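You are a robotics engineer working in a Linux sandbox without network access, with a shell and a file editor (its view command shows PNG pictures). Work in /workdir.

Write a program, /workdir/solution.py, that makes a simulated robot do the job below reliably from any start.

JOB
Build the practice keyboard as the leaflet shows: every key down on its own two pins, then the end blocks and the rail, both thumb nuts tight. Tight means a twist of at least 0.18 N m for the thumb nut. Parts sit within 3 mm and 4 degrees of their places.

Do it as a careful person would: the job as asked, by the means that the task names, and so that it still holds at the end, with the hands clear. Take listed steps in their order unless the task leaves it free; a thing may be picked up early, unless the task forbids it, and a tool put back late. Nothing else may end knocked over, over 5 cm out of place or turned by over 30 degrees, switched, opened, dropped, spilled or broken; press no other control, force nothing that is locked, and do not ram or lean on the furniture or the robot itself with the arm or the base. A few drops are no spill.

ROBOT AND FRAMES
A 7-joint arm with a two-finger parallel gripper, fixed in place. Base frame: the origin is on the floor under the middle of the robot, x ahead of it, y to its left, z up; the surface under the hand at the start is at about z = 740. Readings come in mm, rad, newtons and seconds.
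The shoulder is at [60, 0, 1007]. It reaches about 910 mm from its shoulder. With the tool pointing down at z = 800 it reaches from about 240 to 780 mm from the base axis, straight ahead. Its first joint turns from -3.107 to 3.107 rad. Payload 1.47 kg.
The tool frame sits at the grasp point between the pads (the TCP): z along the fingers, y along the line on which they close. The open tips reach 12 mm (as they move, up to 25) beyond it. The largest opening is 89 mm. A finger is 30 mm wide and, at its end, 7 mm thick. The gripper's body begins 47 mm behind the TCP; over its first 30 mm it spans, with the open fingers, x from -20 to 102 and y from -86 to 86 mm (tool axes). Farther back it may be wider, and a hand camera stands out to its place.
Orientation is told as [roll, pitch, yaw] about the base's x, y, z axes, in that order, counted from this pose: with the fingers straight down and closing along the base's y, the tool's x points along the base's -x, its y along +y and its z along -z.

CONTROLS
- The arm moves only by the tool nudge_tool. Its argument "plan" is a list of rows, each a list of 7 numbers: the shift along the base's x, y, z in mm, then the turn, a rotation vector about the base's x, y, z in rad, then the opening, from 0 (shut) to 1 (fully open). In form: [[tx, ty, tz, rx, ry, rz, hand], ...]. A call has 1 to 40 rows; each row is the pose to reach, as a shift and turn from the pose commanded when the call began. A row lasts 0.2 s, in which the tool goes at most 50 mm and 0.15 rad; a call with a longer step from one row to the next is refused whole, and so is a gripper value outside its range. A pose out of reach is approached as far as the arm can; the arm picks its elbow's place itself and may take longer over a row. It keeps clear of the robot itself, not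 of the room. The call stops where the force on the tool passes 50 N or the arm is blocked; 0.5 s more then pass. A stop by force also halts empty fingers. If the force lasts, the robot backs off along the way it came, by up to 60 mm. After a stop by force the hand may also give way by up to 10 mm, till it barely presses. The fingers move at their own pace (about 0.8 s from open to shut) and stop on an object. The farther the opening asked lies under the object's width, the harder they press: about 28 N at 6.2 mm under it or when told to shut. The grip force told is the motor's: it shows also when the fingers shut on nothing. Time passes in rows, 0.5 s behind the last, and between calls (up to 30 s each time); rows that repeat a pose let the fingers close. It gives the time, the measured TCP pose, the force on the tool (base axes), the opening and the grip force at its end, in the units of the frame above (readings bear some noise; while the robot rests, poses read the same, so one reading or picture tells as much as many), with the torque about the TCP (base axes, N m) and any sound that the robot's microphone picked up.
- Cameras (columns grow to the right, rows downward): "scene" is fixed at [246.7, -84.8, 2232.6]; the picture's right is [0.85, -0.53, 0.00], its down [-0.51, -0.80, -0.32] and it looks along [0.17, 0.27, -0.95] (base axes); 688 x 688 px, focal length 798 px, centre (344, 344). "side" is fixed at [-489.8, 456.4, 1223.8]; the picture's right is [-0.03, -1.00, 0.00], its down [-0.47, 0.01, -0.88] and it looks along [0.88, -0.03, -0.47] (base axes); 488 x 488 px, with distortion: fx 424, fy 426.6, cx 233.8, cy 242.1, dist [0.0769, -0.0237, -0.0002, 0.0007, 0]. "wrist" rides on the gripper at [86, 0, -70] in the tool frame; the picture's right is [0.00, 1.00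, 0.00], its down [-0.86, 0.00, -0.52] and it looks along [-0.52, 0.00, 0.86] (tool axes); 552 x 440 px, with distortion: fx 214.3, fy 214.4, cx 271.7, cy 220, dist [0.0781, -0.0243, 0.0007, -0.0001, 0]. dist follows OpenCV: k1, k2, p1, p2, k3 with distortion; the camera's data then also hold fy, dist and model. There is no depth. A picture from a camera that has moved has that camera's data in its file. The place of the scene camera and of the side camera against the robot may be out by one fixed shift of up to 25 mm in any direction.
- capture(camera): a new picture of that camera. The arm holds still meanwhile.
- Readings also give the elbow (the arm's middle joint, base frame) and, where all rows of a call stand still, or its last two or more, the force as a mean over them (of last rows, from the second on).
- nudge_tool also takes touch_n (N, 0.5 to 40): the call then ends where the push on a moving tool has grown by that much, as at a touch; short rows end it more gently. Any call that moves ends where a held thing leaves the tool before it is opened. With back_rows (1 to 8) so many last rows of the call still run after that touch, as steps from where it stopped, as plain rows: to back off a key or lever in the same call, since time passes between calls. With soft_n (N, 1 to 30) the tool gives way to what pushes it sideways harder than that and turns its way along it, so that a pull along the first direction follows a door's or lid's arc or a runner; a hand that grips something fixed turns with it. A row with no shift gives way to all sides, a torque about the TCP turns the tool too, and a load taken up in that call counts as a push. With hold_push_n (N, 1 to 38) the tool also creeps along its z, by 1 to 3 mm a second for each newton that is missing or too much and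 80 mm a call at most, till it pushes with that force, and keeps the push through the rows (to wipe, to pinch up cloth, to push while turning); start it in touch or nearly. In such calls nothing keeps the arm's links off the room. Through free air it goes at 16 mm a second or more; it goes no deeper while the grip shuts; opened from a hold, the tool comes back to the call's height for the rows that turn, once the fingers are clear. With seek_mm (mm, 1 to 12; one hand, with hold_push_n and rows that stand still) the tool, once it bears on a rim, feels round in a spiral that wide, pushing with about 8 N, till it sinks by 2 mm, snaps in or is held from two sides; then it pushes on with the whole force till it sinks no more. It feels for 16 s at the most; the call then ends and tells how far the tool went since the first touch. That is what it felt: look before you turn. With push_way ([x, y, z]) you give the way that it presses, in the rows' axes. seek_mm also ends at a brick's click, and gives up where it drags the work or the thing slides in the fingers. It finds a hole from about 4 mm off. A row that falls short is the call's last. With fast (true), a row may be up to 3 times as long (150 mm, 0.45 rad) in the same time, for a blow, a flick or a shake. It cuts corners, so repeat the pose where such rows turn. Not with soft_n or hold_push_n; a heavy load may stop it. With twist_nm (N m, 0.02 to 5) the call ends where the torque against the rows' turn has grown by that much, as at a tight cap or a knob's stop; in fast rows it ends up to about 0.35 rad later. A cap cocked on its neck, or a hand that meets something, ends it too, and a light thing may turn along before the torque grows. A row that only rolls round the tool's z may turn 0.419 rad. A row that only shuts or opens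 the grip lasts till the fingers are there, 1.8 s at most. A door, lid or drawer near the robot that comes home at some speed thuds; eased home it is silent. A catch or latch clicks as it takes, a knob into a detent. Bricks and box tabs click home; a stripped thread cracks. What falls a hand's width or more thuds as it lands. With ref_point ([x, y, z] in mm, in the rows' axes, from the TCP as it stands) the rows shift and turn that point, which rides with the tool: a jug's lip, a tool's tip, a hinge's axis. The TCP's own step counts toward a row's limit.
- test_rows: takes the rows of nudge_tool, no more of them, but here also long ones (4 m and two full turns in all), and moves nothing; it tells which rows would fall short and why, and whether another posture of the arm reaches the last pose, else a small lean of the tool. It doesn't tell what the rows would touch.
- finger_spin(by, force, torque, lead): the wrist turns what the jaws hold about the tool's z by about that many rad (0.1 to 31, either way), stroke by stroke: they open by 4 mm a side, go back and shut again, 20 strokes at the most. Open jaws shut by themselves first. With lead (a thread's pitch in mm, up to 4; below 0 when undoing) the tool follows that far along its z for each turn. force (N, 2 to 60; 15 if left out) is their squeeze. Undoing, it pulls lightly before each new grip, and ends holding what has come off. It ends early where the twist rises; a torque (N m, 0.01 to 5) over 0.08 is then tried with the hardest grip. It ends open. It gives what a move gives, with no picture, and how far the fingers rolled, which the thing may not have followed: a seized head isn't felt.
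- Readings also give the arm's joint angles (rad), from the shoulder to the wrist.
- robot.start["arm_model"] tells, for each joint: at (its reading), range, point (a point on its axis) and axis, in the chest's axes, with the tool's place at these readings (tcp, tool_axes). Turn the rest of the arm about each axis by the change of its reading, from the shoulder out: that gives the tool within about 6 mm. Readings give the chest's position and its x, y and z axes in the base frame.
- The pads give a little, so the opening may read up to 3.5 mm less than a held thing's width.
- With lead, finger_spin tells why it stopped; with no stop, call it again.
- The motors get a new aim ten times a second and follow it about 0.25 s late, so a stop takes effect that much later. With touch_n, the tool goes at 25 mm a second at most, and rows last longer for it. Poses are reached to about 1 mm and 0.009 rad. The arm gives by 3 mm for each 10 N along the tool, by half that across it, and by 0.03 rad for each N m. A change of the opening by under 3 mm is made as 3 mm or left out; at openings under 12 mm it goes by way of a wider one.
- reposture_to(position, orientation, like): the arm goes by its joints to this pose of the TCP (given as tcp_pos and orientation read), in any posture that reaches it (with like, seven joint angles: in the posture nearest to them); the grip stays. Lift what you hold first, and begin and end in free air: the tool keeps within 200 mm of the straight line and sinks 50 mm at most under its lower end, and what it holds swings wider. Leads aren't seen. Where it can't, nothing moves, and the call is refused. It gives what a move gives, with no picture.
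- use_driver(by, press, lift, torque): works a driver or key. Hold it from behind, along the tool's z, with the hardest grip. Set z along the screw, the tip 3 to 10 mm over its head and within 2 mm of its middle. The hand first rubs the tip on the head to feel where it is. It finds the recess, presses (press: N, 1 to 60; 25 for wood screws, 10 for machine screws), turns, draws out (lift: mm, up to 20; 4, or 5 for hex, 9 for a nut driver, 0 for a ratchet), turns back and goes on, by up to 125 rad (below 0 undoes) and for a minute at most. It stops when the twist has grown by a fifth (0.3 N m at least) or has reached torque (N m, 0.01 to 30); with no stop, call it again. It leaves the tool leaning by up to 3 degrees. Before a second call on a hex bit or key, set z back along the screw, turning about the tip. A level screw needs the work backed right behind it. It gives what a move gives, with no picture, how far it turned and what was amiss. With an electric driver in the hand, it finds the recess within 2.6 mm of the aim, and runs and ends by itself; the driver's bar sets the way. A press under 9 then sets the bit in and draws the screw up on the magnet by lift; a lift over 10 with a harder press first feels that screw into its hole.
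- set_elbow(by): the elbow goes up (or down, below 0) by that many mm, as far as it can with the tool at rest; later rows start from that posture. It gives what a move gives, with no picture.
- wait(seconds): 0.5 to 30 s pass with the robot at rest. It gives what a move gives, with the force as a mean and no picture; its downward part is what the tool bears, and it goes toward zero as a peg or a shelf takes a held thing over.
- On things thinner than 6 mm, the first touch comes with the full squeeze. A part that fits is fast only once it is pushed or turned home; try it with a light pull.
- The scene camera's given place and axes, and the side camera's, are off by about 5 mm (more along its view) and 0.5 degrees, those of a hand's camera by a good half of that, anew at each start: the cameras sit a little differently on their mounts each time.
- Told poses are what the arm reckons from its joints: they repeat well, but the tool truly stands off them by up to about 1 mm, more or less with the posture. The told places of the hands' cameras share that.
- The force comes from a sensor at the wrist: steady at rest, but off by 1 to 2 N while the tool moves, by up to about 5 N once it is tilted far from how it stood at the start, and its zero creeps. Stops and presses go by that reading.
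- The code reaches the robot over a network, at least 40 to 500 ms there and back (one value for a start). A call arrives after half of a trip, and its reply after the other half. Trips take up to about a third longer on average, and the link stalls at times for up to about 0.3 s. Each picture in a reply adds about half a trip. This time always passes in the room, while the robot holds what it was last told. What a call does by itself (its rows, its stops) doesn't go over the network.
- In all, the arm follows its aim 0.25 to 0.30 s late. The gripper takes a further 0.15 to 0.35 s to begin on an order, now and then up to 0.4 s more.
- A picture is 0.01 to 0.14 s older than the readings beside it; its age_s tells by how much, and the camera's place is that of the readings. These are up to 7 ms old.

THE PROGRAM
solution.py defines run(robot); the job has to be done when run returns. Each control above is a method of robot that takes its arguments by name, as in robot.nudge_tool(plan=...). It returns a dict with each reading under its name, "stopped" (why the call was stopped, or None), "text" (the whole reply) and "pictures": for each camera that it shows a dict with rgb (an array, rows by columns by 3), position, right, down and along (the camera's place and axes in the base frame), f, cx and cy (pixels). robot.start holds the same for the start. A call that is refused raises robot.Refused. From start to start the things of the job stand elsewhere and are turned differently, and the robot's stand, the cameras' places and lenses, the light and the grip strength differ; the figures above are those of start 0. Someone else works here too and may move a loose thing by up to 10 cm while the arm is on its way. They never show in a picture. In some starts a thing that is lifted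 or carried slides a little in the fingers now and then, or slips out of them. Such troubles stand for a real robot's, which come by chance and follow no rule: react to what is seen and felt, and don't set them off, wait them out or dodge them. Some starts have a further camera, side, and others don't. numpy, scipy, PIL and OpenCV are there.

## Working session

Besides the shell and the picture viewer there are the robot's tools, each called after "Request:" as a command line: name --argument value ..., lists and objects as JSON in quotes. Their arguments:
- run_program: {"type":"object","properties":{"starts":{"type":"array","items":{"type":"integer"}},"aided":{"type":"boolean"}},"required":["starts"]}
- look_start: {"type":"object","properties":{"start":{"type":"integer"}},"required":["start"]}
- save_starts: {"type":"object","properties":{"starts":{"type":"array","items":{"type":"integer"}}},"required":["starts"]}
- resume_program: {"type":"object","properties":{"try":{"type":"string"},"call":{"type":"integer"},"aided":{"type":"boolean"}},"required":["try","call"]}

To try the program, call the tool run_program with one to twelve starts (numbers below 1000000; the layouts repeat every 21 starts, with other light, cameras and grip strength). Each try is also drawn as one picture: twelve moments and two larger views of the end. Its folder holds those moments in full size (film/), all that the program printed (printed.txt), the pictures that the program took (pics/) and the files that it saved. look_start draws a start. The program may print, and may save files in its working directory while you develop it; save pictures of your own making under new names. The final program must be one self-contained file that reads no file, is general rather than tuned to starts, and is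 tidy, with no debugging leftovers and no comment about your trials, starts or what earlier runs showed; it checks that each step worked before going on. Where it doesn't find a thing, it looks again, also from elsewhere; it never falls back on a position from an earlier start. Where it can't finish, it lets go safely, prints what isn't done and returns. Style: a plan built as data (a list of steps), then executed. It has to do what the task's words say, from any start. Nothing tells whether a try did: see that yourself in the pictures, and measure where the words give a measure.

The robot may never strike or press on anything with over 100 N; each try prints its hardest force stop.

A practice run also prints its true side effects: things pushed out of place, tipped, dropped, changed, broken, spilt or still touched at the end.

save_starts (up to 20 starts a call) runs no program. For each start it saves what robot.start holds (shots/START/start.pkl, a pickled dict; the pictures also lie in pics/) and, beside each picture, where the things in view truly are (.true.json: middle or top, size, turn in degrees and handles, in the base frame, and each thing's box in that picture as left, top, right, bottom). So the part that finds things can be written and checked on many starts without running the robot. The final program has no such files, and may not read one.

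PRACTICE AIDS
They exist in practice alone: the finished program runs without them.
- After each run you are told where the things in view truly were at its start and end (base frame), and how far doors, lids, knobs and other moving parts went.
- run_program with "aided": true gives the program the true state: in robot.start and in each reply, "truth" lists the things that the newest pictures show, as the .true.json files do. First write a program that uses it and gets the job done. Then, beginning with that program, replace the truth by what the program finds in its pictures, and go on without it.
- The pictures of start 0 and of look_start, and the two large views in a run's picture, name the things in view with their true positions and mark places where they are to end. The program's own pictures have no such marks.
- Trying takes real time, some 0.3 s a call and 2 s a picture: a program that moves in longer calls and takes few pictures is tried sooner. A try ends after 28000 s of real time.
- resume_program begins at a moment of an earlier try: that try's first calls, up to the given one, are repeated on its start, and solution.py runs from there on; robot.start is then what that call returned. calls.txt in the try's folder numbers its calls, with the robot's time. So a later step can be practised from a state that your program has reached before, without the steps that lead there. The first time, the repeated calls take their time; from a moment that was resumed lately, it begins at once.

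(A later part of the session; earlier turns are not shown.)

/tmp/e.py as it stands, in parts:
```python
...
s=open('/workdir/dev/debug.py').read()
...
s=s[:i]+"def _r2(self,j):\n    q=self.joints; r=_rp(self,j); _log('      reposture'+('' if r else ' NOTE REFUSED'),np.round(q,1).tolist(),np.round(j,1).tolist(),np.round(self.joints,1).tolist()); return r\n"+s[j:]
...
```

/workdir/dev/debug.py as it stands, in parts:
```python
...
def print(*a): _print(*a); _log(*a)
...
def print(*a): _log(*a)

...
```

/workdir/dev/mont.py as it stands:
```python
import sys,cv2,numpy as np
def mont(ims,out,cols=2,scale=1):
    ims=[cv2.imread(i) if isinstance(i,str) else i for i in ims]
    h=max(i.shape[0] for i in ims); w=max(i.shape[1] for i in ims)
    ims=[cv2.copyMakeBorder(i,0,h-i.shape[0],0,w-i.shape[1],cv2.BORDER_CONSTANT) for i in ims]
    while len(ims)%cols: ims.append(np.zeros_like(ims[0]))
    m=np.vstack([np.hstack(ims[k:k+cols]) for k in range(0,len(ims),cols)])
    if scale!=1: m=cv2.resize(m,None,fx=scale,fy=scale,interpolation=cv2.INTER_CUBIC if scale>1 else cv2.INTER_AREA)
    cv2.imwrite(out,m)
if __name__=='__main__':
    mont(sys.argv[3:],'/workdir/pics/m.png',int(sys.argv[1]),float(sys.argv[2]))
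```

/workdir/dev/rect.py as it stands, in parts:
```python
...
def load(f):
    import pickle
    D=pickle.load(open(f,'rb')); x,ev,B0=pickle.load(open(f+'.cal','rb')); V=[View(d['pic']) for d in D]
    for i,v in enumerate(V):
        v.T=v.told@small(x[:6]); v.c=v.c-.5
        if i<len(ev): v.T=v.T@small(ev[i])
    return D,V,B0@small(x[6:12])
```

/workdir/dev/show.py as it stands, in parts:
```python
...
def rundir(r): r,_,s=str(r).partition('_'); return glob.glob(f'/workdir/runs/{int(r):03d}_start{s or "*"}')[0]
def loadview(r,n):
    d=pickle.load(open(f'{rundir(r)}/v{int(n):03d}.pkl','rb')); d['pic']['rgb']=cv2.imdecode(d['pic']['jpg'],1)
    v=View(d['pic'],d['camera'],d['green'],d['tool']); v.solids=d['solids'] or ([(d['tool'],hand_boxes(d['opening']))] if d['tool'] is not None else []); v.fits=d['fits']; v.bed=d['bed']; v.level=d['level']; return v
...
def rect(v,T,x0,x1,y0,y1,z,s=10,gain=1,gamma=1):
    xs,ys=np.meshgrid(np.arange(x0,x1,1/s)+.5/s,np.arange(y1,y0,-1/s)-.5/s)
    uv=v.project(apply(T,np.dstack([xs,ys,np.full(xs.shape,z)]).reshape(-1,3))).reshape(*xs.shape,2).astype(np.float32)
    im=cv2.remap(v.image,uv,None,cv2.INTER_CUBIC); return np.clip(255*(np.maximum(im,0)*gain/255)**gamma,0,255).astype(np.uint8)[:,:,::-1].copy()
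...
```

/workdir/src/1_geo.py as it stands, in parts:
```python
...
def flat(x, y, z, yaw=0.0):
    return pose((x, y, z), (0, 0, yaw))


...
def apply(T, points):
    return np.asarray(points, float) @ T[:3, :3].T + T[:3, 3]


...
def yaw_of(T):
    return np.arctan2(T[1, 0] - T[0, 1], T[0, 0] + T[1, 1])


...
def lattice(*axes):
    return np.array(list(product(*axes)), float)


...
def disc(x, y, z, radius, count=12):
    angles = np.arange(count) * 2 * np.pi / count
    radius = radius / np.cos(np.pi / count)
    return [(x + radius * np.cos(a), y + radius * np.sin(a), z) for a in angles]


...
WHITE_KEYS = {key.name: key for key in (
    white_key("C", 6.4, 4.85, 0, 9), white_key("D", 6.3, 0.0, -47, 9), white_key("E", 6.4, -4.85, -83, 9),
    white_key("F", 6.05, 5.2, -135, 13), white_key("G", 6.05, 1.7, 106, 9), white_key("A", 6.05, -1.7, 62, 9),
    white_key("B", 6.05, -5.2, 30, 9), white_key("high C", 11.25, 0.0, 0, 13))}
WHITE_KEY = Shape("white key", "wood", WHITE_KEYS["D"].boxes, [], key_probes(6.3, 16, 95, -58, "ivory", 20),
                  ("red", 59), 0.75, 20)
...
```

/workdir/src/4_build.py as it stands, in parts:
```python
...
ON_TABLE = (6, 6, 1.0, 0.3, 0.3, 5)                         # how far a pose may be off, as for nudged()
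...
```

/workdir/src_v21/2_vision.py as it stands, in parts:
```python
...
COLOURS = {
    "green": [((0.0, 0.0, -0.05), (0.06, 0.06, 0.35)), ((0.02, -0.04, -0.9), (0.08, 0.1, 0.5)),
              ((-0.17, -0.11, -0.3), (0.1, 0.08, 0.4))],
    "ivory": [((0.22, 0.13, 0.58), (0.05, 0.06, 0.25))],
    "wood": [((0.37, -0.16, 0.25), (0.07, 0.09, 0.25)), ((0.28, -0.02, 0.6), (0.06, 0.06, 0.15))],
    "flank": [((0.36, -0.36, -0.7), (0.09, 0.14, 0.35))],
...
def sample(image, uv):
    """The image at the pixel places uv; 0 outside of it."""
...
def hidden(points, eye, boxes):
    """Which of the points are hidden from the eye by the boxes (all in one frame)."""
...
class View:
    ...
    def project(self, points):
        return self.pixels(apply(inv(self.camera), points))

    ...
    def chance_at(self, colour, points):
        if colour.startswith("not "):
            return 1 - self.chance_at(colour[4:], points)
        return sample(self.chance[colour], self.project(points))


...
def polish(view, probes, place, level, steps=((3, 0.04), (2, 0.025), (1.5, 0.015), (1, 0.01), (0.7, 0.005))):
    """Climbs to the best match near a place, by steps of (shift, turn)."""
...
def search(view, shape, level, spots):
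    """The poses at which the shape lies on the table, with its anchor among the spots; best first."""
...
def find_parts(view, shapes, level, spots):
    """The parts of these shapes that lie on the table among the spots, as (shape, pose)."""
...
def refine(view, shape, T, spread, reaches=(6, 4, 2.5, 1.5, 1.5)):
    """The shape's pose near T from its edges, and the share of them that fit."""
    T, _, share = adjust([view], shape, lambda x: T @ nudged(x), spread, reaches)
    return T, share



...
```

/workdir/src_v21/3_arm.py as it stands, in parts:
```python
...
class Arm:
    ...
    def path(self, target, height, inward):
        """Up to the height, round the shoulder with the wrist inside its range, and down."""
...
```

Request:
run_program --starts '[4,8,9]'

```text
start 4: the program ran to its end; ended at 1592 s after 656 calls; force stops 0; side effects: none; picture: runs/022_start4/film.png
truly, at the start (base frame, mm): key bed middle [407.0, 407.0, 776.0], turned -45.0 degrees; red dot piano key middle [178.0, 538.0, 750.0], turned -147.0 degrees; orange dot piano key middle [735.0, 217.0, 750.0], turned -49.0 degrees; yellow dot piano key middle [393.0, 204.0, 750.0], turned 42.0 degrees; green dot piano key middle [131.0, 455.0, 750.0], turned -122.0 degrees; blue dot piano key middle [46.0, 431.0, 750.0], turned 50.0 degrees; purple dot piano key middle [556.0, 148.0, 750.0], turned 53.0 degrees; pink dot piano key middle [254.0, 618.0, 750.0], turned 38.0 degrees; wide red dot piano key middle [524.0, 519.0, 750.0], turned -132.0 degrees; black piano key middle [179.0, 732.0, 755.0], turned 121.0 degrees; black piano key middle [315.0, 726.0, 755.0], turned -52.0 degrees; black piano key middle [238.0, 235.0, 755.0], turned 45.0 degrees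; black piano key middle [684.0, 284.0, 755.0], turned 124.0 degrees; black piano key middle [568.0, 232.0, 755.0], turned 37.0 degrees; end block middle [90.0, 805.0, 755.0], turned -14.0 degrees; end block middle [813.0, 192.0, 755.0], turned -55.0 degrees
truly, at the end (base frame, mm): key bed middle [407.0, 407.0, 776.0], turned -45.0 degrees; red dot piano key middle [349.0, 465.0, 772.0], turned -45.0 degrees; orange dot piano key middle [365.0, 448.0, 772.0], turned -45.0 degrees; yellow dot piano key middle [382.0, 432.0, 772.0], turned -45.0 degrees; green dot piano key middle [399.0, 415.0, 772.0], turned -45.0 degrees; blue dot piano key middle [381.0, 424.0, 795.0], turned -38.0 degrees; purple dot piano key middle [556.0, 148.0, 750.0], turned 53.0 degrees; pink dot piano key middle [254.0, 618.0, 750.0], turned 38.0 degrees; wide red dot piano key middle [533.0, 529.0, 750.0], turned -134.0 degrees; black piano key middle [179.0, 732.0, 755.0], turned 121.0 degrees; black piano key middle [315.0, 726.0, 755.0], turned -52.0 degrees; black piano key middle [238.0, 235.0, 755.0], turned 45.0 degrees; black piano key middle [684.0, 284.0, 755.0], turned 124.0 degrees; black piano key middle [568.0, 232.0, 755.0], turned 37.0 degrees; end block middle [90.0, 805.0, 755.0], turned -14.0 degrees; end block middle [813.0, 192.0, 755.0], turned -55.0 degrees

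start 8: the program ran to its end; ended at 1303 s after 557 calls; force stops 0; side effects: none; picture: runs/022_start8/film.png
truly, at the start (base frame, mm): key bed middle [524.0, 135.0, 776.0], turned -90.0 degrees; red dot piano key middle [465.0, 640.0, 750.0], turned 177.0 degrees; orange dot piano key middle [550.0, -104.0, 750.0], turned 150.0 degrees; yellow dot piano key middle [384.0, -132.0, 750.0], turned 4.0 degrees; green dot piano key middle [628.0, 427.0, 750.0], turned 179.0 degrees; blue dot piano key middle [367.0, 444.0, 750.0], turned 176.0 degrees; purple dot piano key middle [293.0, -112.0, 750.0], turned 179.0 degrees; pink dot piano key middle [300.0, 391.0, 750.0], turned 1.0 degrees; wide red dot piano key middle [646.0, -120.0, 750.0], turned 0.0 degrees; black piano key middle [685.0, 350.0, 755.0], turned -175.0 degrees; black piano key middle [457.0, 473.0, 755.0], turned -132.0 degrees; black piano key middle [337.0, -92.0, 755.0], turned -2.0 degrees; black piano key middle [706.0, -257.0, 755.0], turned -160.0 degrees; black piano key middle [583.0, -304.0, 755.0], turned 63.0 degrees; end block middle [617.0, 651.0, 755.0], turned -9.0 degrees; end block middle [447.0, -273.0, 755.0], turned -9.0 degrees
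truly, at the end (base frame, mm): key bed middle [524.0, 135.0, 776.0], turned -90.0 degrees; red dot piano key middle [524.0, 217.0, 772.0], turned -90.0 degrees; orange dot piano key middle [524.0, 194.0, 772.0], turned -90.0 degrees; yellow dot piano key middle [524.0, 171.0, 772.0], turned -90.0 degrees; green dot piano key middle [525.0, 147.0, 772.0], turned -90.0 degrees; blue dot piano key middle [524.0, 123.0, 772.0], turned -90.0 degrees; purple dot piano key middle [525.0, 100.0, 772.0], turned -89.0 degrees; pink dot piano key middle [300.0, 391.0, 750.0], turned 1.0 degrees; wide red dot piano key middle [646.0, -120.0, 750.0], turned 0.0 degrees; black piano key middle [685.0, 350.0, 755.0], turned -175.0 degrees; black piano key middle [457.0, 473.0, 755.0], turned -132.0 degrees; black piano key middle [337.0, -92.0, 755.0], turned -2.0 degrees; black piano key middle [706.0, -257.0, 755.0], turned -160.0 degrees; black piano key middle [583.0, -304.0, 755.0], turned 63.0 degrees; end block middle [617.0, 651.0, 755.0], turned -9.0 degrees; end block middle [447.0, -273.0, 755.0], turned -9.0 degrees

start 9: the program ran to its end; ended at 1475 s after 606 calls; force stops 0; side effects: kb e1 on the floor; picture: runs/022_start9/film.png
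truly, at the start (base frame, mm): key bed middle [417.0, 348.0, 776.0], turned -44.0 degrees; red dot piano key middle [187.0, 493.0, 750.0], turned -148.0 degrees; orange dot piano key middle [814.0, 15.0, 750.0], turned -47.0 degrees; yellow dot piano key middle [537.0, 96.0, 750.0], turned 48.0 degrees; green dot piano key middle [344.0, 647.0, 750.0], turned -135.0 degrees; blue dot piano key middle [127.0, 415.0, 750.0], turned -126.0 degrees; purple dot piano key middle [571.0, 150.0, 750.0], turned 53.0 degrees; pink dot piano key middle [245.0, 527.0, 750.0], turned -135.0 degrees; wide red dot piano key middle [753.0, 184.0, 750.0], turned 134.0 degrees; black piano key middle [-9.0, 660.0, 755.0], turned 70.0 degrees; black piano key middle [293.0, 577.0, 755.0], turned -113.0 degrees; black piano key middle [489.0, 54.0, 755.0], turned -149.0 degrees; black piano key middle [642.0, 231.0, 755.0], turned 60.0 degrees; black piano key middle [628.0, 398.0, 755.0], turned -140.0 degrees; end block middle [157.0, 654.0, 755.0], turned -48.0 degrees; end block middle [756.0, 99.0, 755.0], turned -47.0 degrees
truly, at the end (base frame, mm): key bed middle [417.0, 349.0, 776.0], turned -44.0 degrees; red dot piano key middle [358.0, 405.0, 772.0], turned -44.0 degrees; orange dot piano key middle [375.0, 390.0, 772.0], turned -44.0 degrees; yellow dot piano key middle [249.0, 13.0, 11.0], turned 175.0 degrees; green dot piano key middle [344.0, 647.0, 750.0], turned -135.0 degrees; blue dot piano key middle [127.0, 415.0, 750.0], turned -126.0 degrees; purple dot piano key middle [571.0, 150.0, 750.0], turned 53.0 degrees; pink dot piano key middle [245.0, 527.0, 750.0], turned -135.0 degrees; wide red dot piano key middle [753.0, 184.0, 750.0], turned 134.0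 degrees; black piano key middle [-9.0, 660.0, 755.0], turned 70.0 degrees; black piano key middle [293.0, 577.0, 755.0], turned -113.0 degrees; black piano key middle [489.0, 54.0, 755.0], turned -149.0 degrees; black piano key middle [642.0, 231.0, 755.0], turned 60.0 degrees; black piano key middle [628.0, 398.0, 755.0], turned -140.0 degrees; end block middle [157.0, 654.0, 755.0], turned -48.0 degrees; end block middle [756.0, 99.0, 755.0], turned -47.0 degrees
```

```bash
cd /workdir; python3 dev/rep.py 22 | sed 's/NOTE //g; s/ | rp//g; s/\.0\b//g' | cut -c1-2600
```

```text
## 022_start4

  : touch error 0.3 level 739.3
  key C@19: ('it is no longer where it was seen',) 55 call 24 | let fall at [-134, 18, 135] yaw -22 | ('test',) 80.7 call 42 | found 16 C 1.63 [331, 540, 21] up [0.02, -0, -1] yaw 35 s 7 | take for rest [2] [1.18, 537.19, 768.1, -2.57, -0, 0] 22.5 | found 23 C 1.67 [0, 649, 20] up [0.01, 0.01, -1] yaw -170 s 6 | take for rest [4] [1.75, 649.32, 770.88, 1.57, -0, 0.79] 12.8 | take for rest [0] [1.36, 577.53, 889.17, 1.89, -0, -0.79] 12.8 | found 33 C 2.15 [177, 569, -0] up [-0.05, -0, 1] yaw -60 s 7
  key E@165: let fall at [-55, -1, 119] yaw 0 | ('test',) 383 call 179 | found 56 E 0.27 [373, 439, 65] up [0.58, -0.04, -0.81] yaw 45 s 7 | ('the E is nowhere to be seen',) 470.9 call 215 | found 70 E 0.27 [374, 439, 65] up [0.58, -0.04, -0.82] yaw 46 s 8 | ('the E is nowhere to be seen',) 558 call 250 | found 84 E 0.41 [366, 444, 47] up [-0.86, 0, 0.51] yaw 48 s 7 | take for rest [1] [1.01, 471.8, 821.98, 0.17, -0.53, 0] 20 | found 91 E 2.14 [163, 544, 7] up [-1, 0, -0.01] yaw 149 s 7 | take for rest [4] [1.47, 583.25, 770.92, 2, -0, 0.79] 20 | take for rest [0] [1.35, 553.82, 889.17, 2.57, -0, -0.79] 12.8 | found 101 E 2.15 [161, 568, -0] up [-0.05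, -0, 1] yaw -60 s 7 | reached 43.9 k0 | reached 22.7 k1
  key G@386: 120 sightings | let fall at [-30, -4, 135] yaw 7 | ('test',) 885.3 call 403 | found 127 G 1.52 [524, 518, -1] up [-0.01, 0, 1] yaw -44 s 8 | found 131 G 2.09 [525, 521, -3] up [-0.05, -0.04, 1] yaw -42 s 8 | take for rest [0] [0.83, 696.97, 769.09, 1.57, 0.05, -0.04] 12.1 | ('the grip is 22 mm wide instead of 12',) 948.6 call 426 | found 135 G 2.09 [527, 522, -3] up [-0.05, -0.04, 1] yaw -42 s 8 | take for rest [0] [0.83, 698.44, 769.08, 1.57, 0.05, -0.04] 12.1 | ('the grip is 22 mm wide instead of 12',) 992.2 call 439 | found 139 G 2.09 [527, 524, -3] up [-0.06, -0.04, 1] yaw -43 s 8 | take for rest [0] [0.83, 700.02, 769.19, 1.58, 0.06, -0.04] 12.1 | ('the grip is 22 mm wide instead of 12',) 1035.1 call 452 | found 143 G 2.11 [529, 525, -3] up [-0.06, -0.03, 1] yaw -43 s 7 | take for rest [0] [0.83, 702.13, 769.1, 1.58, 0.06, -0.03] 12.1 | ('the grip is 22 mm wide instead of 12',) 1077 call 465 | found 147 G 2.1 [530, 527, -4] up [-0.06, -0.04, 1] yaw -43 s 7 | take for rest [0] [0.83, 703.91, 769.17, 1.59, 0.06, -0.04] 12.1 | ('the grip is 22 mm wide instead of 12',) 1119.5 call 478 | found 151 G 2.1 [532, 528, -3] up [-0.06, -0.04, 1] yaw -43 s 9 | take for rest [0] [0.83, 706.31, 769.15, 1.59, 0.06, -0.04] 12.1 | ('the grip is 22 mm wide instead of 12',) 1160.6 call 491 | found 155 G 2.09 [533, 530, -4] up [-0.05, -0.03, 1] yaw -44 s 7 | take for rest [0] [0.83, 708.79, 768.99, 1.59, 0.05, -0.03] 12.1 | ('the grip is 22 mm wide instead of 12',) 1202.4 call 504 | found 159 G 2.11 [532, 529, -1] up [-0.01, -0.01, 1] yaw -46 s 6 | 163 sightings | 164 sightings | 165 sightings | 177 sightings | ('no G is to be seen upright on the table',) 1308.9 call 545 | found 178 G 0.09 [682, 698, 25] up [0.65, -0.42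, 0.63] yaw 107 s 7 | ('the G is nowhere to be seen',) 1396 call 577 | found 191 G 0.04 [694, 660, 64] up [0.91, -0.04, 0.4] yaw 122 s 8 | ('the G is nowhere to be seen',) 1491.7 call 615 | found 204 G 0.03 [359, 418, 37] up [-0.52, 0.29, -0.8] yaw 51 s 8 | ('the G is nowhere to be seen',) 1587.6 call 653 | Not done: key G, key A, key B, key high C, key C sharp, key D sharp, key F sharp, key G sharp, key A sharp, le
  seats 4 max miss 0.71 min share 0.97 proud -0.1 0.2  last key G call 386 t 854.4 real 727 | Not done: key G, key A, key B, key high C, key C sharp, key 
## 022_start8

  : rp | touch error 1.7 level 738.7
  key C@22: SLID [-0.1, -1.9, 2.7] [-0.034, -0.001, -0.006] opening 12.9 view 11 | let fall at [-90, -4, 135] yaw 0 | ('test',) 114.3 call 55 | found 19 C 0.83 [524, 227, 33] up [0.63, 0.13, 0.76] yaw -3 s 6 | take for rest [0] [0.48, 527.1, 796.24, 0.59, -0.69, 0.15] 12.8 | ! 153.6 call 69 [feel_to, take] row 15: touch [527.5 246.5 814.3]  | ('the fingers met something on their way down',) 153.6 call 69 | found 24 C 0.91 [524, 229, 31] up [0.39, 0.13, 0.91] yaw -5 s 6 | take for rest [0] [0.47, 524.72, 798.11, 0.58, -0.4, 0.14] 12.8 | found 31 C 2.37 [553, 417, 0] up [0.05, -0, 1] yaw 80 s 6 | reached 44.3 k0 | reached 43.7 k1 | reached 44 k2 | reached 47 k3 | reached 22.4 k4
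  key E@192: let fall at [-13, -9, 135] yaw 7 | ('test',) 399.5 call 206 | found 58 E 0.44 [512, 147, 50] up [-0.8, 0.11, -0.59] yaw 0 s 7 | take for rest [1] [0.27, 472.79, 802.59, 0.23, 0.63, 0.12] 20 | found 65 E 2.11 [503, 370, 1] up [0, -0, 1] yaw -41 s 8
  key G@297: let fall at [-9, 17, 135] yaw 0 | ('test',) 608.1 call 311 | found 88 G 0.71 [541, 146, 46] up [0.05, 0.03, 1] yaw -1 s 8 | take for rest [0] [0.3, 507.27, 814.73, 0.31, -0.05, 0.03] 12.1 | found 95 G 2.55 [600, 409, 1] up [0, -0, 1] yaw 39 s 7
  key B@403: 113 sightings | 127 sightings | ('no B is to be seen upright on the table',) 861.1 call 432 | found 129 B 0.01 [735, -67, 68] up [0.92, 0.29, 0.26] yaw 114 s 7 | found 134 B 2.2 [800, -293, 10] up [0.97, -0.1, -0.22] yaw -91 s 4 | take for rest [3] [-0.37, 803.61, 776.82, 0.71, -0.01, 0.6] 20 | ! 931.2 call 454 [feel_to, take] row 19: touch [ 810.9 -288.1  795.8]  | ('the fingers met something on their way down',) 931.2 call 454 | found 136 B 2.07 [799, -312, 17] up [0.96, 0.02, 0.27] yaw -95 s 6 | take for rest [3] [-0.31, 785.63, 777.2, 1.37, 0.28, 0.2] 20 | ! 971.9 call 464 [feel_to, take] row 18: touch [ 807.7 -237.6  800.1]  | ('the fingers met something on their way down',) 971.9 call 464 | found 139 B 2.14 [799, -309, 17] up [0.97, 0.04, 0.24] yaw -99 s 6 | take for rest [3] [-0.31, 792.49, 775.8, 1.42, 0.33, 0.12] 20 | ! 1011.2 call 474 [feel_to, take] row 18: touch [ 814.3 -239.1  799.8]  | ('the fingers met something on their way down',) 1011.2 call 474 | found 142 B 2.12 [799, -309, 17] up [0.97, 0.05, 0.25] yaw -98 s 6 | take for rest [3] [-0.36, 795.02, 779.45, -1.79, -0.34, -0.12] 20 | ! 1045.6 call 484 [feel_to, take] row 18: touch [ 803.9 -276.7  800.1]  | ('the fingers met something on their way down',) 1045.6 call 484 | found 145 B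 2.12 [798, -315, 17] up [0.97, 0.02, 0.25] yaw -94 s 6 | take for rest [3] [-0.31, 783.45, 785.97, 1.37, 0.25, 0.3] 20 | ! 1079.2 call 494 [feel_to, take] row 17: touch [ 805.5 -238.3  800.3]  | ('the fingers met something on their way down',) 1079.2 call 494 | found 148 B 2.13 [799, -310, 18] up [0.97, 0.05, 0.24] yaw -99 s 5 | take for rest [3] [-0.36, 795.45, 784.39, -1.77, -0.33, -0.12] 20 | ! 1114.2 call 504 [feel_to, take] row 18: touch [ 805.1 -276.5  799.9]  | ('the fingers met something on their way down',) 1114.2 call 504 | found 151 B 2.08 [798, -310, 18] up [0.97, 0.04, 0.25] yaw -97 s 6 | take for rest [3] [-0.3, 785.93, 785.16, 1.3, 0.24, 0.35] 20 | ! 1147.7 call 514 [feel_to, take] row 19: touch [ 809.6 -233.5  800.4]  | ('the fingers met something on their way down',) 1147.7 call 514 | found 154 B 2.15 [799, -309, 17] up [0.97, 0.04, 0.25] yaw -99 s 6 | take for rest [3] [-0.36, 795.25, 784.18, -1.77, -0.34, -0.12] 20 | ! 1183.3 call 524 [feel_to, take] row 18: touch [ 805.1 -277.4  799.8]  | ('the fingers met something on their way down',) 1183.3 call 524 | found 157 B 2.1 [799, -310, 17] up [0.97, 0.05, 0.25] yaw -99 s 6 | take for rest [3] [-0.36, 796.27, 779.79, -1.78, -0.34, -0.13] 20 | ! 1223.7 call 534 [feel_to, take] row 18: touch [ 805.8 -277.7  800.1]  | ('the fingers me
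  seats 6 max miss 0.68 min share 0.89 proud -0.1 0.7  last key B call 403 t 794.5 real 691 | Not done: key B, key high C, key C sharp, key D sharp, key F
## 022_start9

  : touch error 0.9 level 739
  key C@19: let fall at [-85, -12, 135] yaw 0 | ('test',) 71.2 call 33 | found 14 C 0.75 [347, 399, 39] up [0.91, 0.14, 0.4] yaw 47 s 7 | take for rest [3] [0.94, 517.81, 806.76, 0.1, 0.41, 0.14] 20 | found 21 C 2.45 [175, 489, 8] up [1, 0, -0.02] yaw 140 s 6 | take for rest [4] [1.44, 521.04, 771.22, 2.15, -0, 0.79] 20 | take for rest [0] [1.25, 477.63, 889.47, 1.77, -0, -0.79] 12.8 | found 31 C 2.21 [159, 481, 0] up [-0.02, -0.01, 1] yaw -40 s 7 | DROP 117 | found 37 C 2.24 [166, 487, 0] up [-0.03, -0.01, 1] yaw -35 s 6
  key E@204: let fall at [73, -9, 135] yaw 23 | ('test',) 459.7 call 218 | found 65 E 0.55 [456, 294, 28] up [-0.89, 0, 0.46] yaw 71 s 7 | take for rest [1] [0.67, 518.17, 792.17, -0.56, -0.48, 0] 20 | found 72 E 2.39 [617, 22, 7] up [-1, 0, -0.02] yaw -60 s 7 | take for rest [4] [-0.05, 576.75, 771.22, -2.15, -0, 0.79] 20 | take for rest [0] [-0.12, 591.4, 889.47, 1.11, -0, -0.79] 12.8 | found 82 E 2.09 [649, -72, 1] up [0.02, -0.01, 1] yaw 130 s 7 | DROP 308 | found 88 E 2.2 [661, -60, 8] up [-1, 0, -0.03] yaw 122 s 7 | take for rest [1] [-0.08, 609.07, 768.43, -2.21, -0, 0] 20 | found 95 E 2.4 [642, -44, 7] up [-1, 0, -0.01] yaw -70 s 8 | take for rest [4] [-0.17, 600.2, 771.22, -2.09, -0, 0.79] 20 | DROP 351 | ! 793.9 call 352 [jaws, recover]  [heard: thud] [639.6 -95.6 983.8]  | found 101 E 0 [418, 109, 81] up [-0.91, 0.37, 0.17] yaw -8 s 7 | ('the E is nowhere to be seen',) 865.4 call 380 | found 114 E 0 [440, 132, 87] up [0.23, 0.47, -0.85] yaw -14 s 8 | ('the E is nowhere to be seen',) 942.5 call 408 | found 127 E 0 [451, 136, 79] up [-0.61, 0.34, 0.72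] yaw -14 s 8 | ('the E is nowhere to be seen',) 1021.5 call 438 | found 140 E 0 [458, 128, 80] up [-0.47, -0.34, 0.81] yaw 167 s 7 | ('the E is nowhere to be seen',) 1093.6 call 465 | found 153 E 0 [449, 138, 105] up [-0.94, -0.05, 0.34] yaw 128 s 8 | ('the E is nowhere to be seen',) 1166.4 call 492 | found 166 E 0 [440, 132, 88] up [0.24, 0.47, -0.85] yaw -15 s 8 | ('the E is nowhere to be seen',) 1242 call 521 | found 179 E 0 [433, 125, 75] up [0.9, 0.42, 0.16] yaw -13 s 8 | ('the E is nowhere to be seen',) 1319.4 call 549 | found 192 E 0 [457, 126, 78] up [-0.47, -0.36, 0.8] yaw 168 s 7 | ('the E is nowhere to be seen',) 1395.5 call 577 | found 205 E 0 [458, 125, 81] up [-0.57, -0.35, 0.75] yaw 166 s 8 | ('the E is nowhere to be seen',) 1473 call 605 | Not done: key E, key F, key G, key A, key B, key high C, key C sharp, key D sharp, key F sharp, key G sharp, k
  seats 2 max miss 0.64 min share 0.95 proud -0.1 0.3  last key E call 204 t 437.5 real 392 | Not done: key E, key F, key G, key A, key B, key high C, key
```

```bash
cd /workdir && python3 - <<'E'
import sys; sys.path.insert(0,'/workdir/dev')
from show import *
ims=[]
for r,n in (('22_4',122),('22_4',123),('22_4',124),('22_8',113),('22_8',129),('22_9',99)):
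    v=loadview(r,n); im=v.image.astype(np.uint8)[:,:,::-1]; ims.append(cv2.resize(im,(552,440) if im.shape[0]==440 else (440,440)) if im.shape[0]==440 else np.pad(cv2.resize(im,(440,440),interpolation=cv2.INTER_AREA),((0,0),(0,112),(0,0))))
mont(ims,'/workdir/pics/m.png',3)
E
awk '/== step key G/,/found 131/' runs/022_start4/log.txt | grep "view\|NOTE" | cut -c1-110; awk '/== step key B/,/found 134/' runs/022_start8/log.txt | grep -v travel | cut -c1-110 | head -20;  awk '/found 95/,/found 101/' runs/022_start9/log.txt | cut -c1-170 | head -14
```

```text
    view 120 sightings t 854.4 call 387
    view 121 examine t 860.3 call 389
    view 122 examine t 866.9 call 391
    view 123 take t 871.0 call 394
    view 124 held_view t 879.0 call 400
      NOTE let fall at [-30.0, -4.0, 135.0] yaw 7
    view 125 _fit2 t 885.3 call 403
    view 126 seen_in_place t 891.4 call 407
    view 127 look_around t 896.6 call 409
    view 128 look_around t 900.5 call 411
    view 129 look_around t 904.4 call 413
    view 130 look_around t 908.3 call 415
      NOTE found 127 G 1.52 [524.0, 518.0, -1.0] up [-0.01, 0.0, 1.0] yaw -44 s 8
    view 131 look_around t 918.6 call 417
    view 132 look_around t 922.7 call 419
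    view 133 look_around t 926.6 call 421
    view 134 look_around t 930.7 call 423
      NOTE found 131 G 2.09 [525.0, 521.0, -3.0] up [-0.05, -0.04, 1.0] yaw -42 s 8
== step key B call 403 t 794.5 real 691
    view 113 sightings t 794.5 call 404
    view 114 sightings t 800.5 call 406
    view 115 sightings t 805.7 call 408
    view 116 sightings t 809.6 call 410
    view 117 sightings t 814.5 call 412
    view 118 sightings t 821.2 call 414
    view 119 sightings t 826.5 call 416
    view 120 sightings t 830.6 call 418
    view 121 sightings t 835.6 call 420
    view 122 sightings t 839.9 call 422
    view 123 sightings t 842.9 call 424
    view 124 sightings t 847.2 call 426
    view 125 sightings t 853.2 call 428
    view 126 sightings t 857.8 call 430
    view 127 sightings t 861.1 call 432
      TROUBLE ('no B is to be seen upright on the table',) 861.1 call 432
key B: no B is to be seen upright on the table
    view 128 seen_in_place t 865.7 call 435
      fit 128 measure_bed keyboard [0.19, 0.48, 0.49, 0.06, 0.07, 0.17] 0.81
      NOTE found 95 E 2.4 [642.0, -44.0, 7.0] up [-1.0, 0.0, -0.01] yaw -70 s 8
      NOTE take for rest [4] [-0.17, 600.2, 771.22, -2.09, -0.0, 0.79] 20.0
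      travel 1 [-0.17, 595.2, 874.94, -2.09, -0.0, 0.79] dq [-0.1, -0.0, 0.2, 0.0, -0.1, -0.0, 0.0]
    view 99 held_view t 789.4 call 349
    view 100 put_down t 789.4 call 350
      ! 792.7 call 351 ['travel', 'put_down'] stopped in row 4: the held thing left the tool ['heard: thud'] [639.6 -95.6 983.9] [-0.1, 0.7, 0.0] 0.0
      TROUBLE ('the way was cut short: stopped in row 4: the held thing left the tool; the commanded pose is now the measured one',) 792.7 call 351
key E: the way was cut short: stopped in row 4: the held thing left the tool; the commanded pose is now the measured one
      ! 793.9 call 352 ['jaws', 'recover']  ['heard: thud'] [639.6 -95.6 983.8] [0.1, 0.7, -0.3] 0.0
      travel 1 [-0.0, 545.99, 868.07, -2.23, -0.0, -0.15] dq [-0.1, 0.0, 0.1, -0.0, -0.1, 0.0, 0.0]
    view 101 look_around t 799.0 call 355
      travel 1 [-0.02, 610.89, 868.07, -0.75, -0.0, -0.15] dq [0.1, 0.0, -0.1, -0.0, 0.1, -0.0, -0.0]
    view 102 look_around t 803.0 call 357
      travel 1 [-0.13, 607.81, 868.07, 0.74, -0.0, -0.15] dq [0.2, 0.0, -0.3, -0.0, 0.2, 0.0, -0.1]
```

View /workdir/pics/m.png

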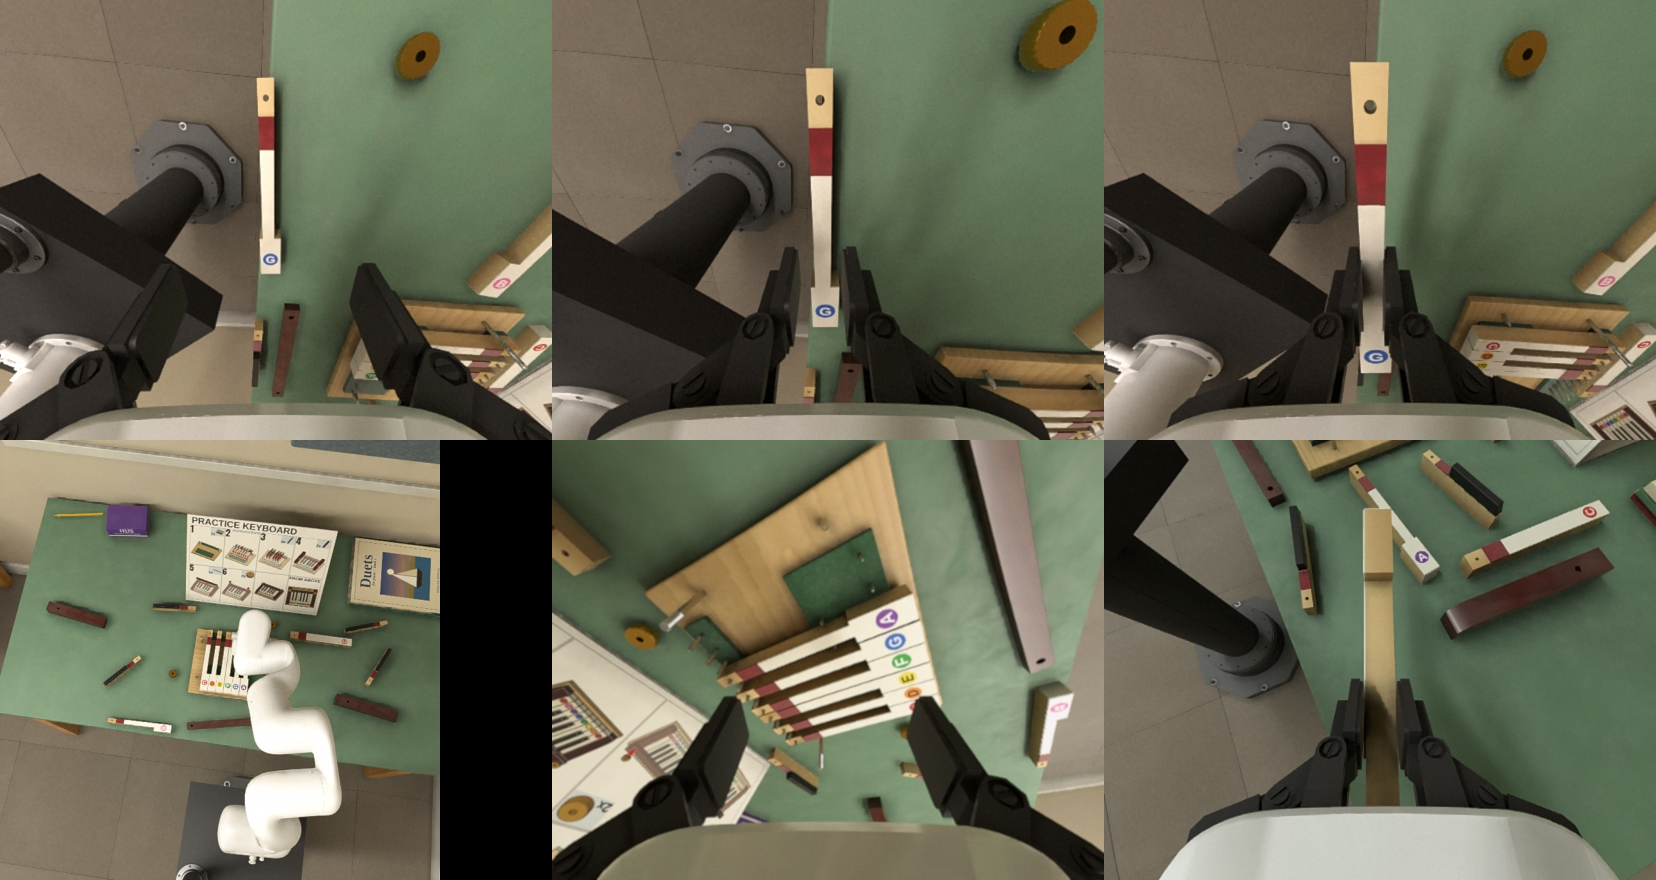

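```bash
cd /workdir && cat dev/t_detect.py dev/find.py dev/truth.py; cat > /tmp/e1.py <<'E'
import sys; sys.path.insert(0,'/workdir/dev')
from show import *
st=pickle.load(open(rundir('22_8')+'/state403.pkl','rb')); table=st['table']; lv=st['level']
T=flat(300,391,lv,np.radians(1)); B=WHITE_KEYS['B']
print([(n,T[:2,3].round().tolist()) for n,T in st['loose']])
for n in (113,114,115,116,121,122,123):
    v=loadview('22_8',n); a=apply(T,(0,59,20))
    pl=np.array([[300+5,391,np.radians(1)]])
    sc,p=polish(v,WHITE_KEY.probes,pl[0],lv)
    print(n,'anchor dist to spots',norm(table-a[:2],axis=1).min().round(1),'red',v.chance_at('red',a[None]).round(2),'score',round(sc,2),p.round(2),[round(float(v.chance_at(c,apply(flat(p[0],p[1],lv,p[2]),P)).mean()),2) for c,P in WHITE_KEY.probes],[(s.name,T[:2,3].round().tolist()) for s,T in find_parts(v,[B],lv,table)])
E
python3 /tmp/e1.py
```

```text
import sys,time; sys.path.insert(0,'/workdir/dev')
exec(open('/workdir/src/1_geo.py').read()+open('/workdir/src/2_vision.py').read())
from truth import *
from mont import mont
import colors
NM={'red':'C','ora':'D','yel':'E','gre':'F','blu':'G','pur':'A','pin':'B','wid':'high C','bla':'black key','end':'end block','key':'key bed'}
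ims=[];dots={}
for i in map(int,sys.argv[1:]):
    s=start(i);p=s['pictures']['scene'];t0=time.time()
    v=View(p,colors.trueview(i,'scene')[0].T,table_colour(p['rgb']))
    g=lattice(np.arange(-300,1100,4),np.arange(-1100,1100,4));r=norm(g-(60,0),axis=1);g=g[(r<950)&(r>180)]
    gr=g[v.chance_at('green',np.c_[g,np.full(len(g),740)])>.9]
    im=p['rgb'][:,:,::-1].copy();o=[];th=things(i)
    m=(v.chance['green']>.8).astype(np.uint8);m=cv2.morphologyEx(m,cv2.MORPH_OPEN,np.ones((7,7)));n,l,st,_=cv2.connectedComponentsWithStats(m)
    big=np.isin(l,[k for k in range(1,n) if st[k,4]>.15*st[1:,4].max()]);hull=cv2.convexHull(np.argwhere(big)[:,::-1].astype(np.int32));m=cv2.fillConvexPoly(np.zeros(m.shape,np.float32),hull,1)
    g=g[sample(m,v.project(np.c_[g,np.full(len(g),740)]))>.5]
    for sh in (KEY_BED,WHITE_KEY,BLACK_KEY,END_BLOCK,RAIL,THUMB_NUT):
        hits=search(v,sh,740,g,.8);o.append(sh.name[0])
        for sc,T in hits:
            k=name_white_key(v,T) if sh is WHITE_KEY else sh
            near=min(th,key=lambda t:norm(np.array(t['centre'][:2])-T[:2,3]));d=norm(np.array(near['centre'][:2])-T[:2,3])
            bad=sh not in(RAIL,THUMB_NUT) and (NM[near['name'][:3]]!=k.name or d>20)
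            if bad or sc<.87: o.append('%.2f'%sc+('!%s/%s/%d'%(k.name[:6],near['name'][:3],d) if bad else ''))
            else:o.append('.')
            if sh is WHITE_KEY and d<10:
                kk=WHITE_KEYS.get(NM[near['name'][:3]])
                if kk: x=kk.dot[0];dots.setdefault(kk.name,[]).append(sample(v.colours,v.project(apply(T,np.array(disc(x,-73,20,6)+disc(x,-73,20,4))))).mean(0))
            for b in k.boxes: cv2.polylines(im,[v.project(apply(T,oblong(*b[:4],b[5]))).round().astype(np.int32)],True,(0,0,255) if bad else (255,255,0))
    sc,L=find_leaflet(v,740,g[(g%24==(12,4)).all(1)]);o.append('leaf %.2f'%sc)
    cv2.polylines(im,[v.project(apply(L,[(-212,0,0),(212,0,0),(212,152,260),(-212,152,260)])).round().astype(np.int32)],True,(255,0,255),2)
    print(i,''.join(x if x=='.' else ' '+x for x in o),'t%.1f'%(time.time()-t0));ims.append(im)
for k,d in dots.items():d=np.array(d)-(.22,.13,0);h=np.degrees(np.arctan2(d[:,1],d[:,0]));print(k,np.percentile(h,[10,50,90]).round(),end=' ')
mont(ims[:12],'/workdir/pics/m.png',4,.6)
import sys; sys.path.insert(0,'/workdir/dev')
from show import *
class St: pass
def loadfind(r,n):
    d=pickle.load(open(f'{rundir(r)}/f{int(n):03d}.pkl','rb')); B=Builder.__new__(Builder)
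    for k in('bed','table','leaflet','level'): setattr(B,k,d[k])
    B.loose=[(SH[s],T) for s,T in d['loose']]; B.done=[]
    for s,T in d['done']: st=St(); st.shape=SH[s]; st.seat=T; B.done.append(st)
    d['vs']=[loadview(r,k) for k in d['views']]; d['B']=B; known=B.surfaces(True); d['clues']=[Clues(v,*known) for v in d['vs']]; d['S']=SH[d['shape']]
    return d
def crop(d,T,half=None,size=400,kinds=('rgb',),outline=True):
    S=d['S']; out=[]
    for kind in kinds:
      for c in d['clues']:
        v=c.view; uv=v.project(apply(T,S.body(3))); m=(uv.min(0)+uv.max(0))/2; h=half or max(np.ptp(uv,axis=0).max()/2+12,22); s=size/2/h
        M=np.array([[s,0,size/2-s*m[0]],[0,s,size/2-s*m[1]]])
        if kind=='rgb': src=np.clip(255*(v.image/255)**0.7,0,255).astype(np.uint8)[:,:,::-1]
        else: src=cv2.applyColorMap(np.clip(128+50*c.gain[list(LOOKS).index(kind)],0,255).astype(np.uint8),cv2.COLORMAP_JET)
        im=cv2.warpAffine(src,M,(size,size),flags=cv2.INTER_CUBIC)
        if outline:
            for p in v.project(apply(T,S.rim[in_sight(v,S,T)])): cv2.circle(im,tuple(np.round((M@np.r_[p,1])*8).astype(int)),7,(255,255,0),-1,cv2.LINE_AA,3)
        out.append(im)
    return out
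import json,glob,pickle,numpy as np
def things(i):
    seen=set();th=[]
    for f in sorted(glob.glob(f'/workdir/shots/{i}/pics/*.true.json')):
        for t in json.load(open(f))['things']:
            k=(t['name'],tuple(t['centre']))
            if k not in seen: seen.add(k); th.append(t)
    return th
def start(i): return pickle.load(open(f'/workdir/shots/{i}/start.pkl','rb'))
[('high C', [645.0, -121.0]), ('E', [303.0, 393.0]), ('black key', [336.0, -89.0]), ('black key', [687.0, 350.0]), ('black key', [581.0, -304.0]), ('black key', [459.0, 473.0]), ('black key', [703.0, -257.0]), ('end block', [444.0, -270.0]), ('end block', [620.0, 648.0]), ('rail', [346.0, 130.0]), ('thumb nut', [671.0, 35.0]), ('thumb nut', [473.0, 320.0])]
113 anchor dist to spots 2.2 red [0.] score 0.94 [307.8  392.85  -0.  ] [0.84, 0.95, 0.89, 1.0] [('F', [533.0, 160.0]), ('A', [307.0, 393.0]), ('D', [532.0, 197.0]), ('C', [531.0, 223.0]), ('C', [643.0, -120.0])]
114 anchor dist to spots 2.2 red [0.] score 0.89 [ 3.0619e+02  3.9238e+02 -2.0000e-02] [0.83, 0.95, 0.74, 1.0] [('high C', [645.0, -121.0]), ('G', [532.0, 126.0]), ('E', [533.0, 167.0]), ('D', [532.0, 196.0]), ('C', [533.0, 223.0]), ('A', [533.0, 98.0]), ('E', [315.0, 394.0])]
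115 anchor dist to spots 2.2 red [0.] score 0.93 [307.89 392.89   0.  ] [0.81, 0.95, 0.89, 1.0] [('high C', [646.0, -121.0]), ('G', [532.0, 126.0]), ('D', [532.0, 196.0]), ('A', [307.0, 393.0]), ('F', [537.0, 158.0]), ('C', [533.0, 223.0]), ('A', [533.0, 99.0])]
116 anchor dist to spots 2.2 red [0.] score 0.93 [307.92 392.88   0.  ] [0.83, 0.95, 0.89, 1.0] [('high C', [645.0, -121.0]), ('E', [533.0, 167.0]), ('G', [532.0, 126.0]), ('D', [532.0, 197.0]), ('A', [307.0, 393.0]), ('C', [532.0, 223.0]), ('A', [533.0, 99.0])]
121 anchor dist to spots 2.2 red [0.27] score 0.94 [3.0514e+02 3.9124e+02 1.0000e-02] [0.88, 0.93, 0.86, 1.0] [('C', [538.0, 213.0]), ('A', [304.0, 391.0]), ('D', [537.0, 183.0]), ('E', [539.0, 150.0]), ('G', [537.0, 111.0]), ('A', [538.0, 83.0])]
122 anchor dist to spots 2.2 red [0.] score 0.52 [3.1099e+02 3.9115e+02 3.0000e-02] [0.4, 0.17, 0.86, 1.0] [('high C', [648.0, -121.0]), ('A', [536.0, 117.0]), ('G', [535.0, 145.0]), ('F', [535.0, 178.0]), ('D', [535.0, 219.0]), ('C', [535.0, 248.0])]
123 anchor dist to spots 2.2 red [0.] score 0.86 [ 3.0509e+02  3.9352e+02 -2.0000e-02] [0.73, 0.87, 0.77, 1.0] [('D', [534.0, 200.0]), ('A', [536.0, 99.0]), ('E', [535.0, 160.0]), ('G', [535.0, 126.0]), ('C', [536.0, 229.0]), ('high C', [645.0, -121.0]), ('A', [305.0, 393.0])]
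```

```bash
cd /workdir && cat > /tmp/e2.py <<'E'
import sys; sys.path.insert(0,'/workdir/dev')
from show import *
st=pickle.load(open(rundir('22_8')+'/state403.pkl','rb')); table=st['table']; lv=st['level']
ims=[]
for n in (113,114,121,123):
    v=loadview('22_8',n); T=min((T for _,T in search(v,WHITE_KEY,lv,table)),key=lambda T:norm(T[:2,3]-(300,391)))
    grid = lattice(np.arange(-17, 17.1, 2), (-90, -87, -58, -52, -30, -5, 20), [20]); o=[]
    for key in list(WHITE_KEYS.values())[2:7]:
        _, (x, y, yaw) = polish(v, key.probes, np.r_[T[:2, 3], yaw_of(T)], T[2, 3], ((2, 0.02), (1, 0.01)))
        place = flat(x, y, T[2, 3], yaw); head, hue = key.dot
        R,sh=refine(v,key,place,ON_TABLE,(4,2.5,1.5))
        def h(place):
            dot = np.array(disc(head, -73.3, 20, 6) + disc(head, -73.3, 20, 4))
            red, blue, _ = sample(v.colours, v.project(apply(place, dot))).mean(0) - COLOURS["ivory"][0][0]; return round(np.degrees(np.arctan2(blue,red)))
        ins = hidden(grid - (0, 0, 1), np.array([0, 0, 1e5]), key.boxes)
        o.append((key.name,hue,h(place),round(float(np.abs(v.chance_at("ivory", apply(place, grid)) - ins).mean()),2),h(R),round(float(sh),2)))
    print(n,o); ims.append(rect(v,T,-30,30,-105,105,20,2.5))
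    ims.append(cv2.cvtColor((255*sample(v.chance['ivory'],v.project(apply(T,np.dstack([*np.meshgrid(np.arange(-30,30,.4),np.arange(105,-105,-.4)),np.full((525,150),20)]))))).astype(np.uint8),cv2.COLOR_GRAY2BGR))
mont(ims,'/workdir/pics/m.png',8)
E
python3 /tmp/e2.py
```

```text
113 [('E', -83, 50, 0.13, 50, 0.97), ('F', -135, 51, 0.2, 50, 0.6), ('G', 106, 50, 0.16, 50, 0.72), ('A', 62, 50, 0.15, 50, 0.85), ('B', 30, 50, 0.13, 50, 0.97)]
114 [('E', -83, -103, 0.51, -104, 0.59), ('F', -135, -109, 0.52, -106, 0.64), ('G', 106, -103, 0.53, -104, 0.63), ('A', 62, -104, 0.51, -104, 0.55), ('B', 30, -103, 0.51, -104, 0.57)]
121 [('E', -83, 49, 0.13, 48, 1.0), ('F', -135, 54, 0.27, 63, 0.83), ('G', 106, 49, 0.15, 48, 0.72), ('A', 62, 48, 0.14, 48, 0.85), ('B', 30, 48, 0.13, 48, 1.0)]
123 [('E', -83, 54, 0.23, 53, 0.97), ('F', -135, 53, 0.3, 53, 0.62), ('G', 106, 53, 0.26, 53, 0.66), ('A', 62, 53, 0.24, 53, 0.84), ('B', 30, 53, 0.21, 53, 0.98)]
```

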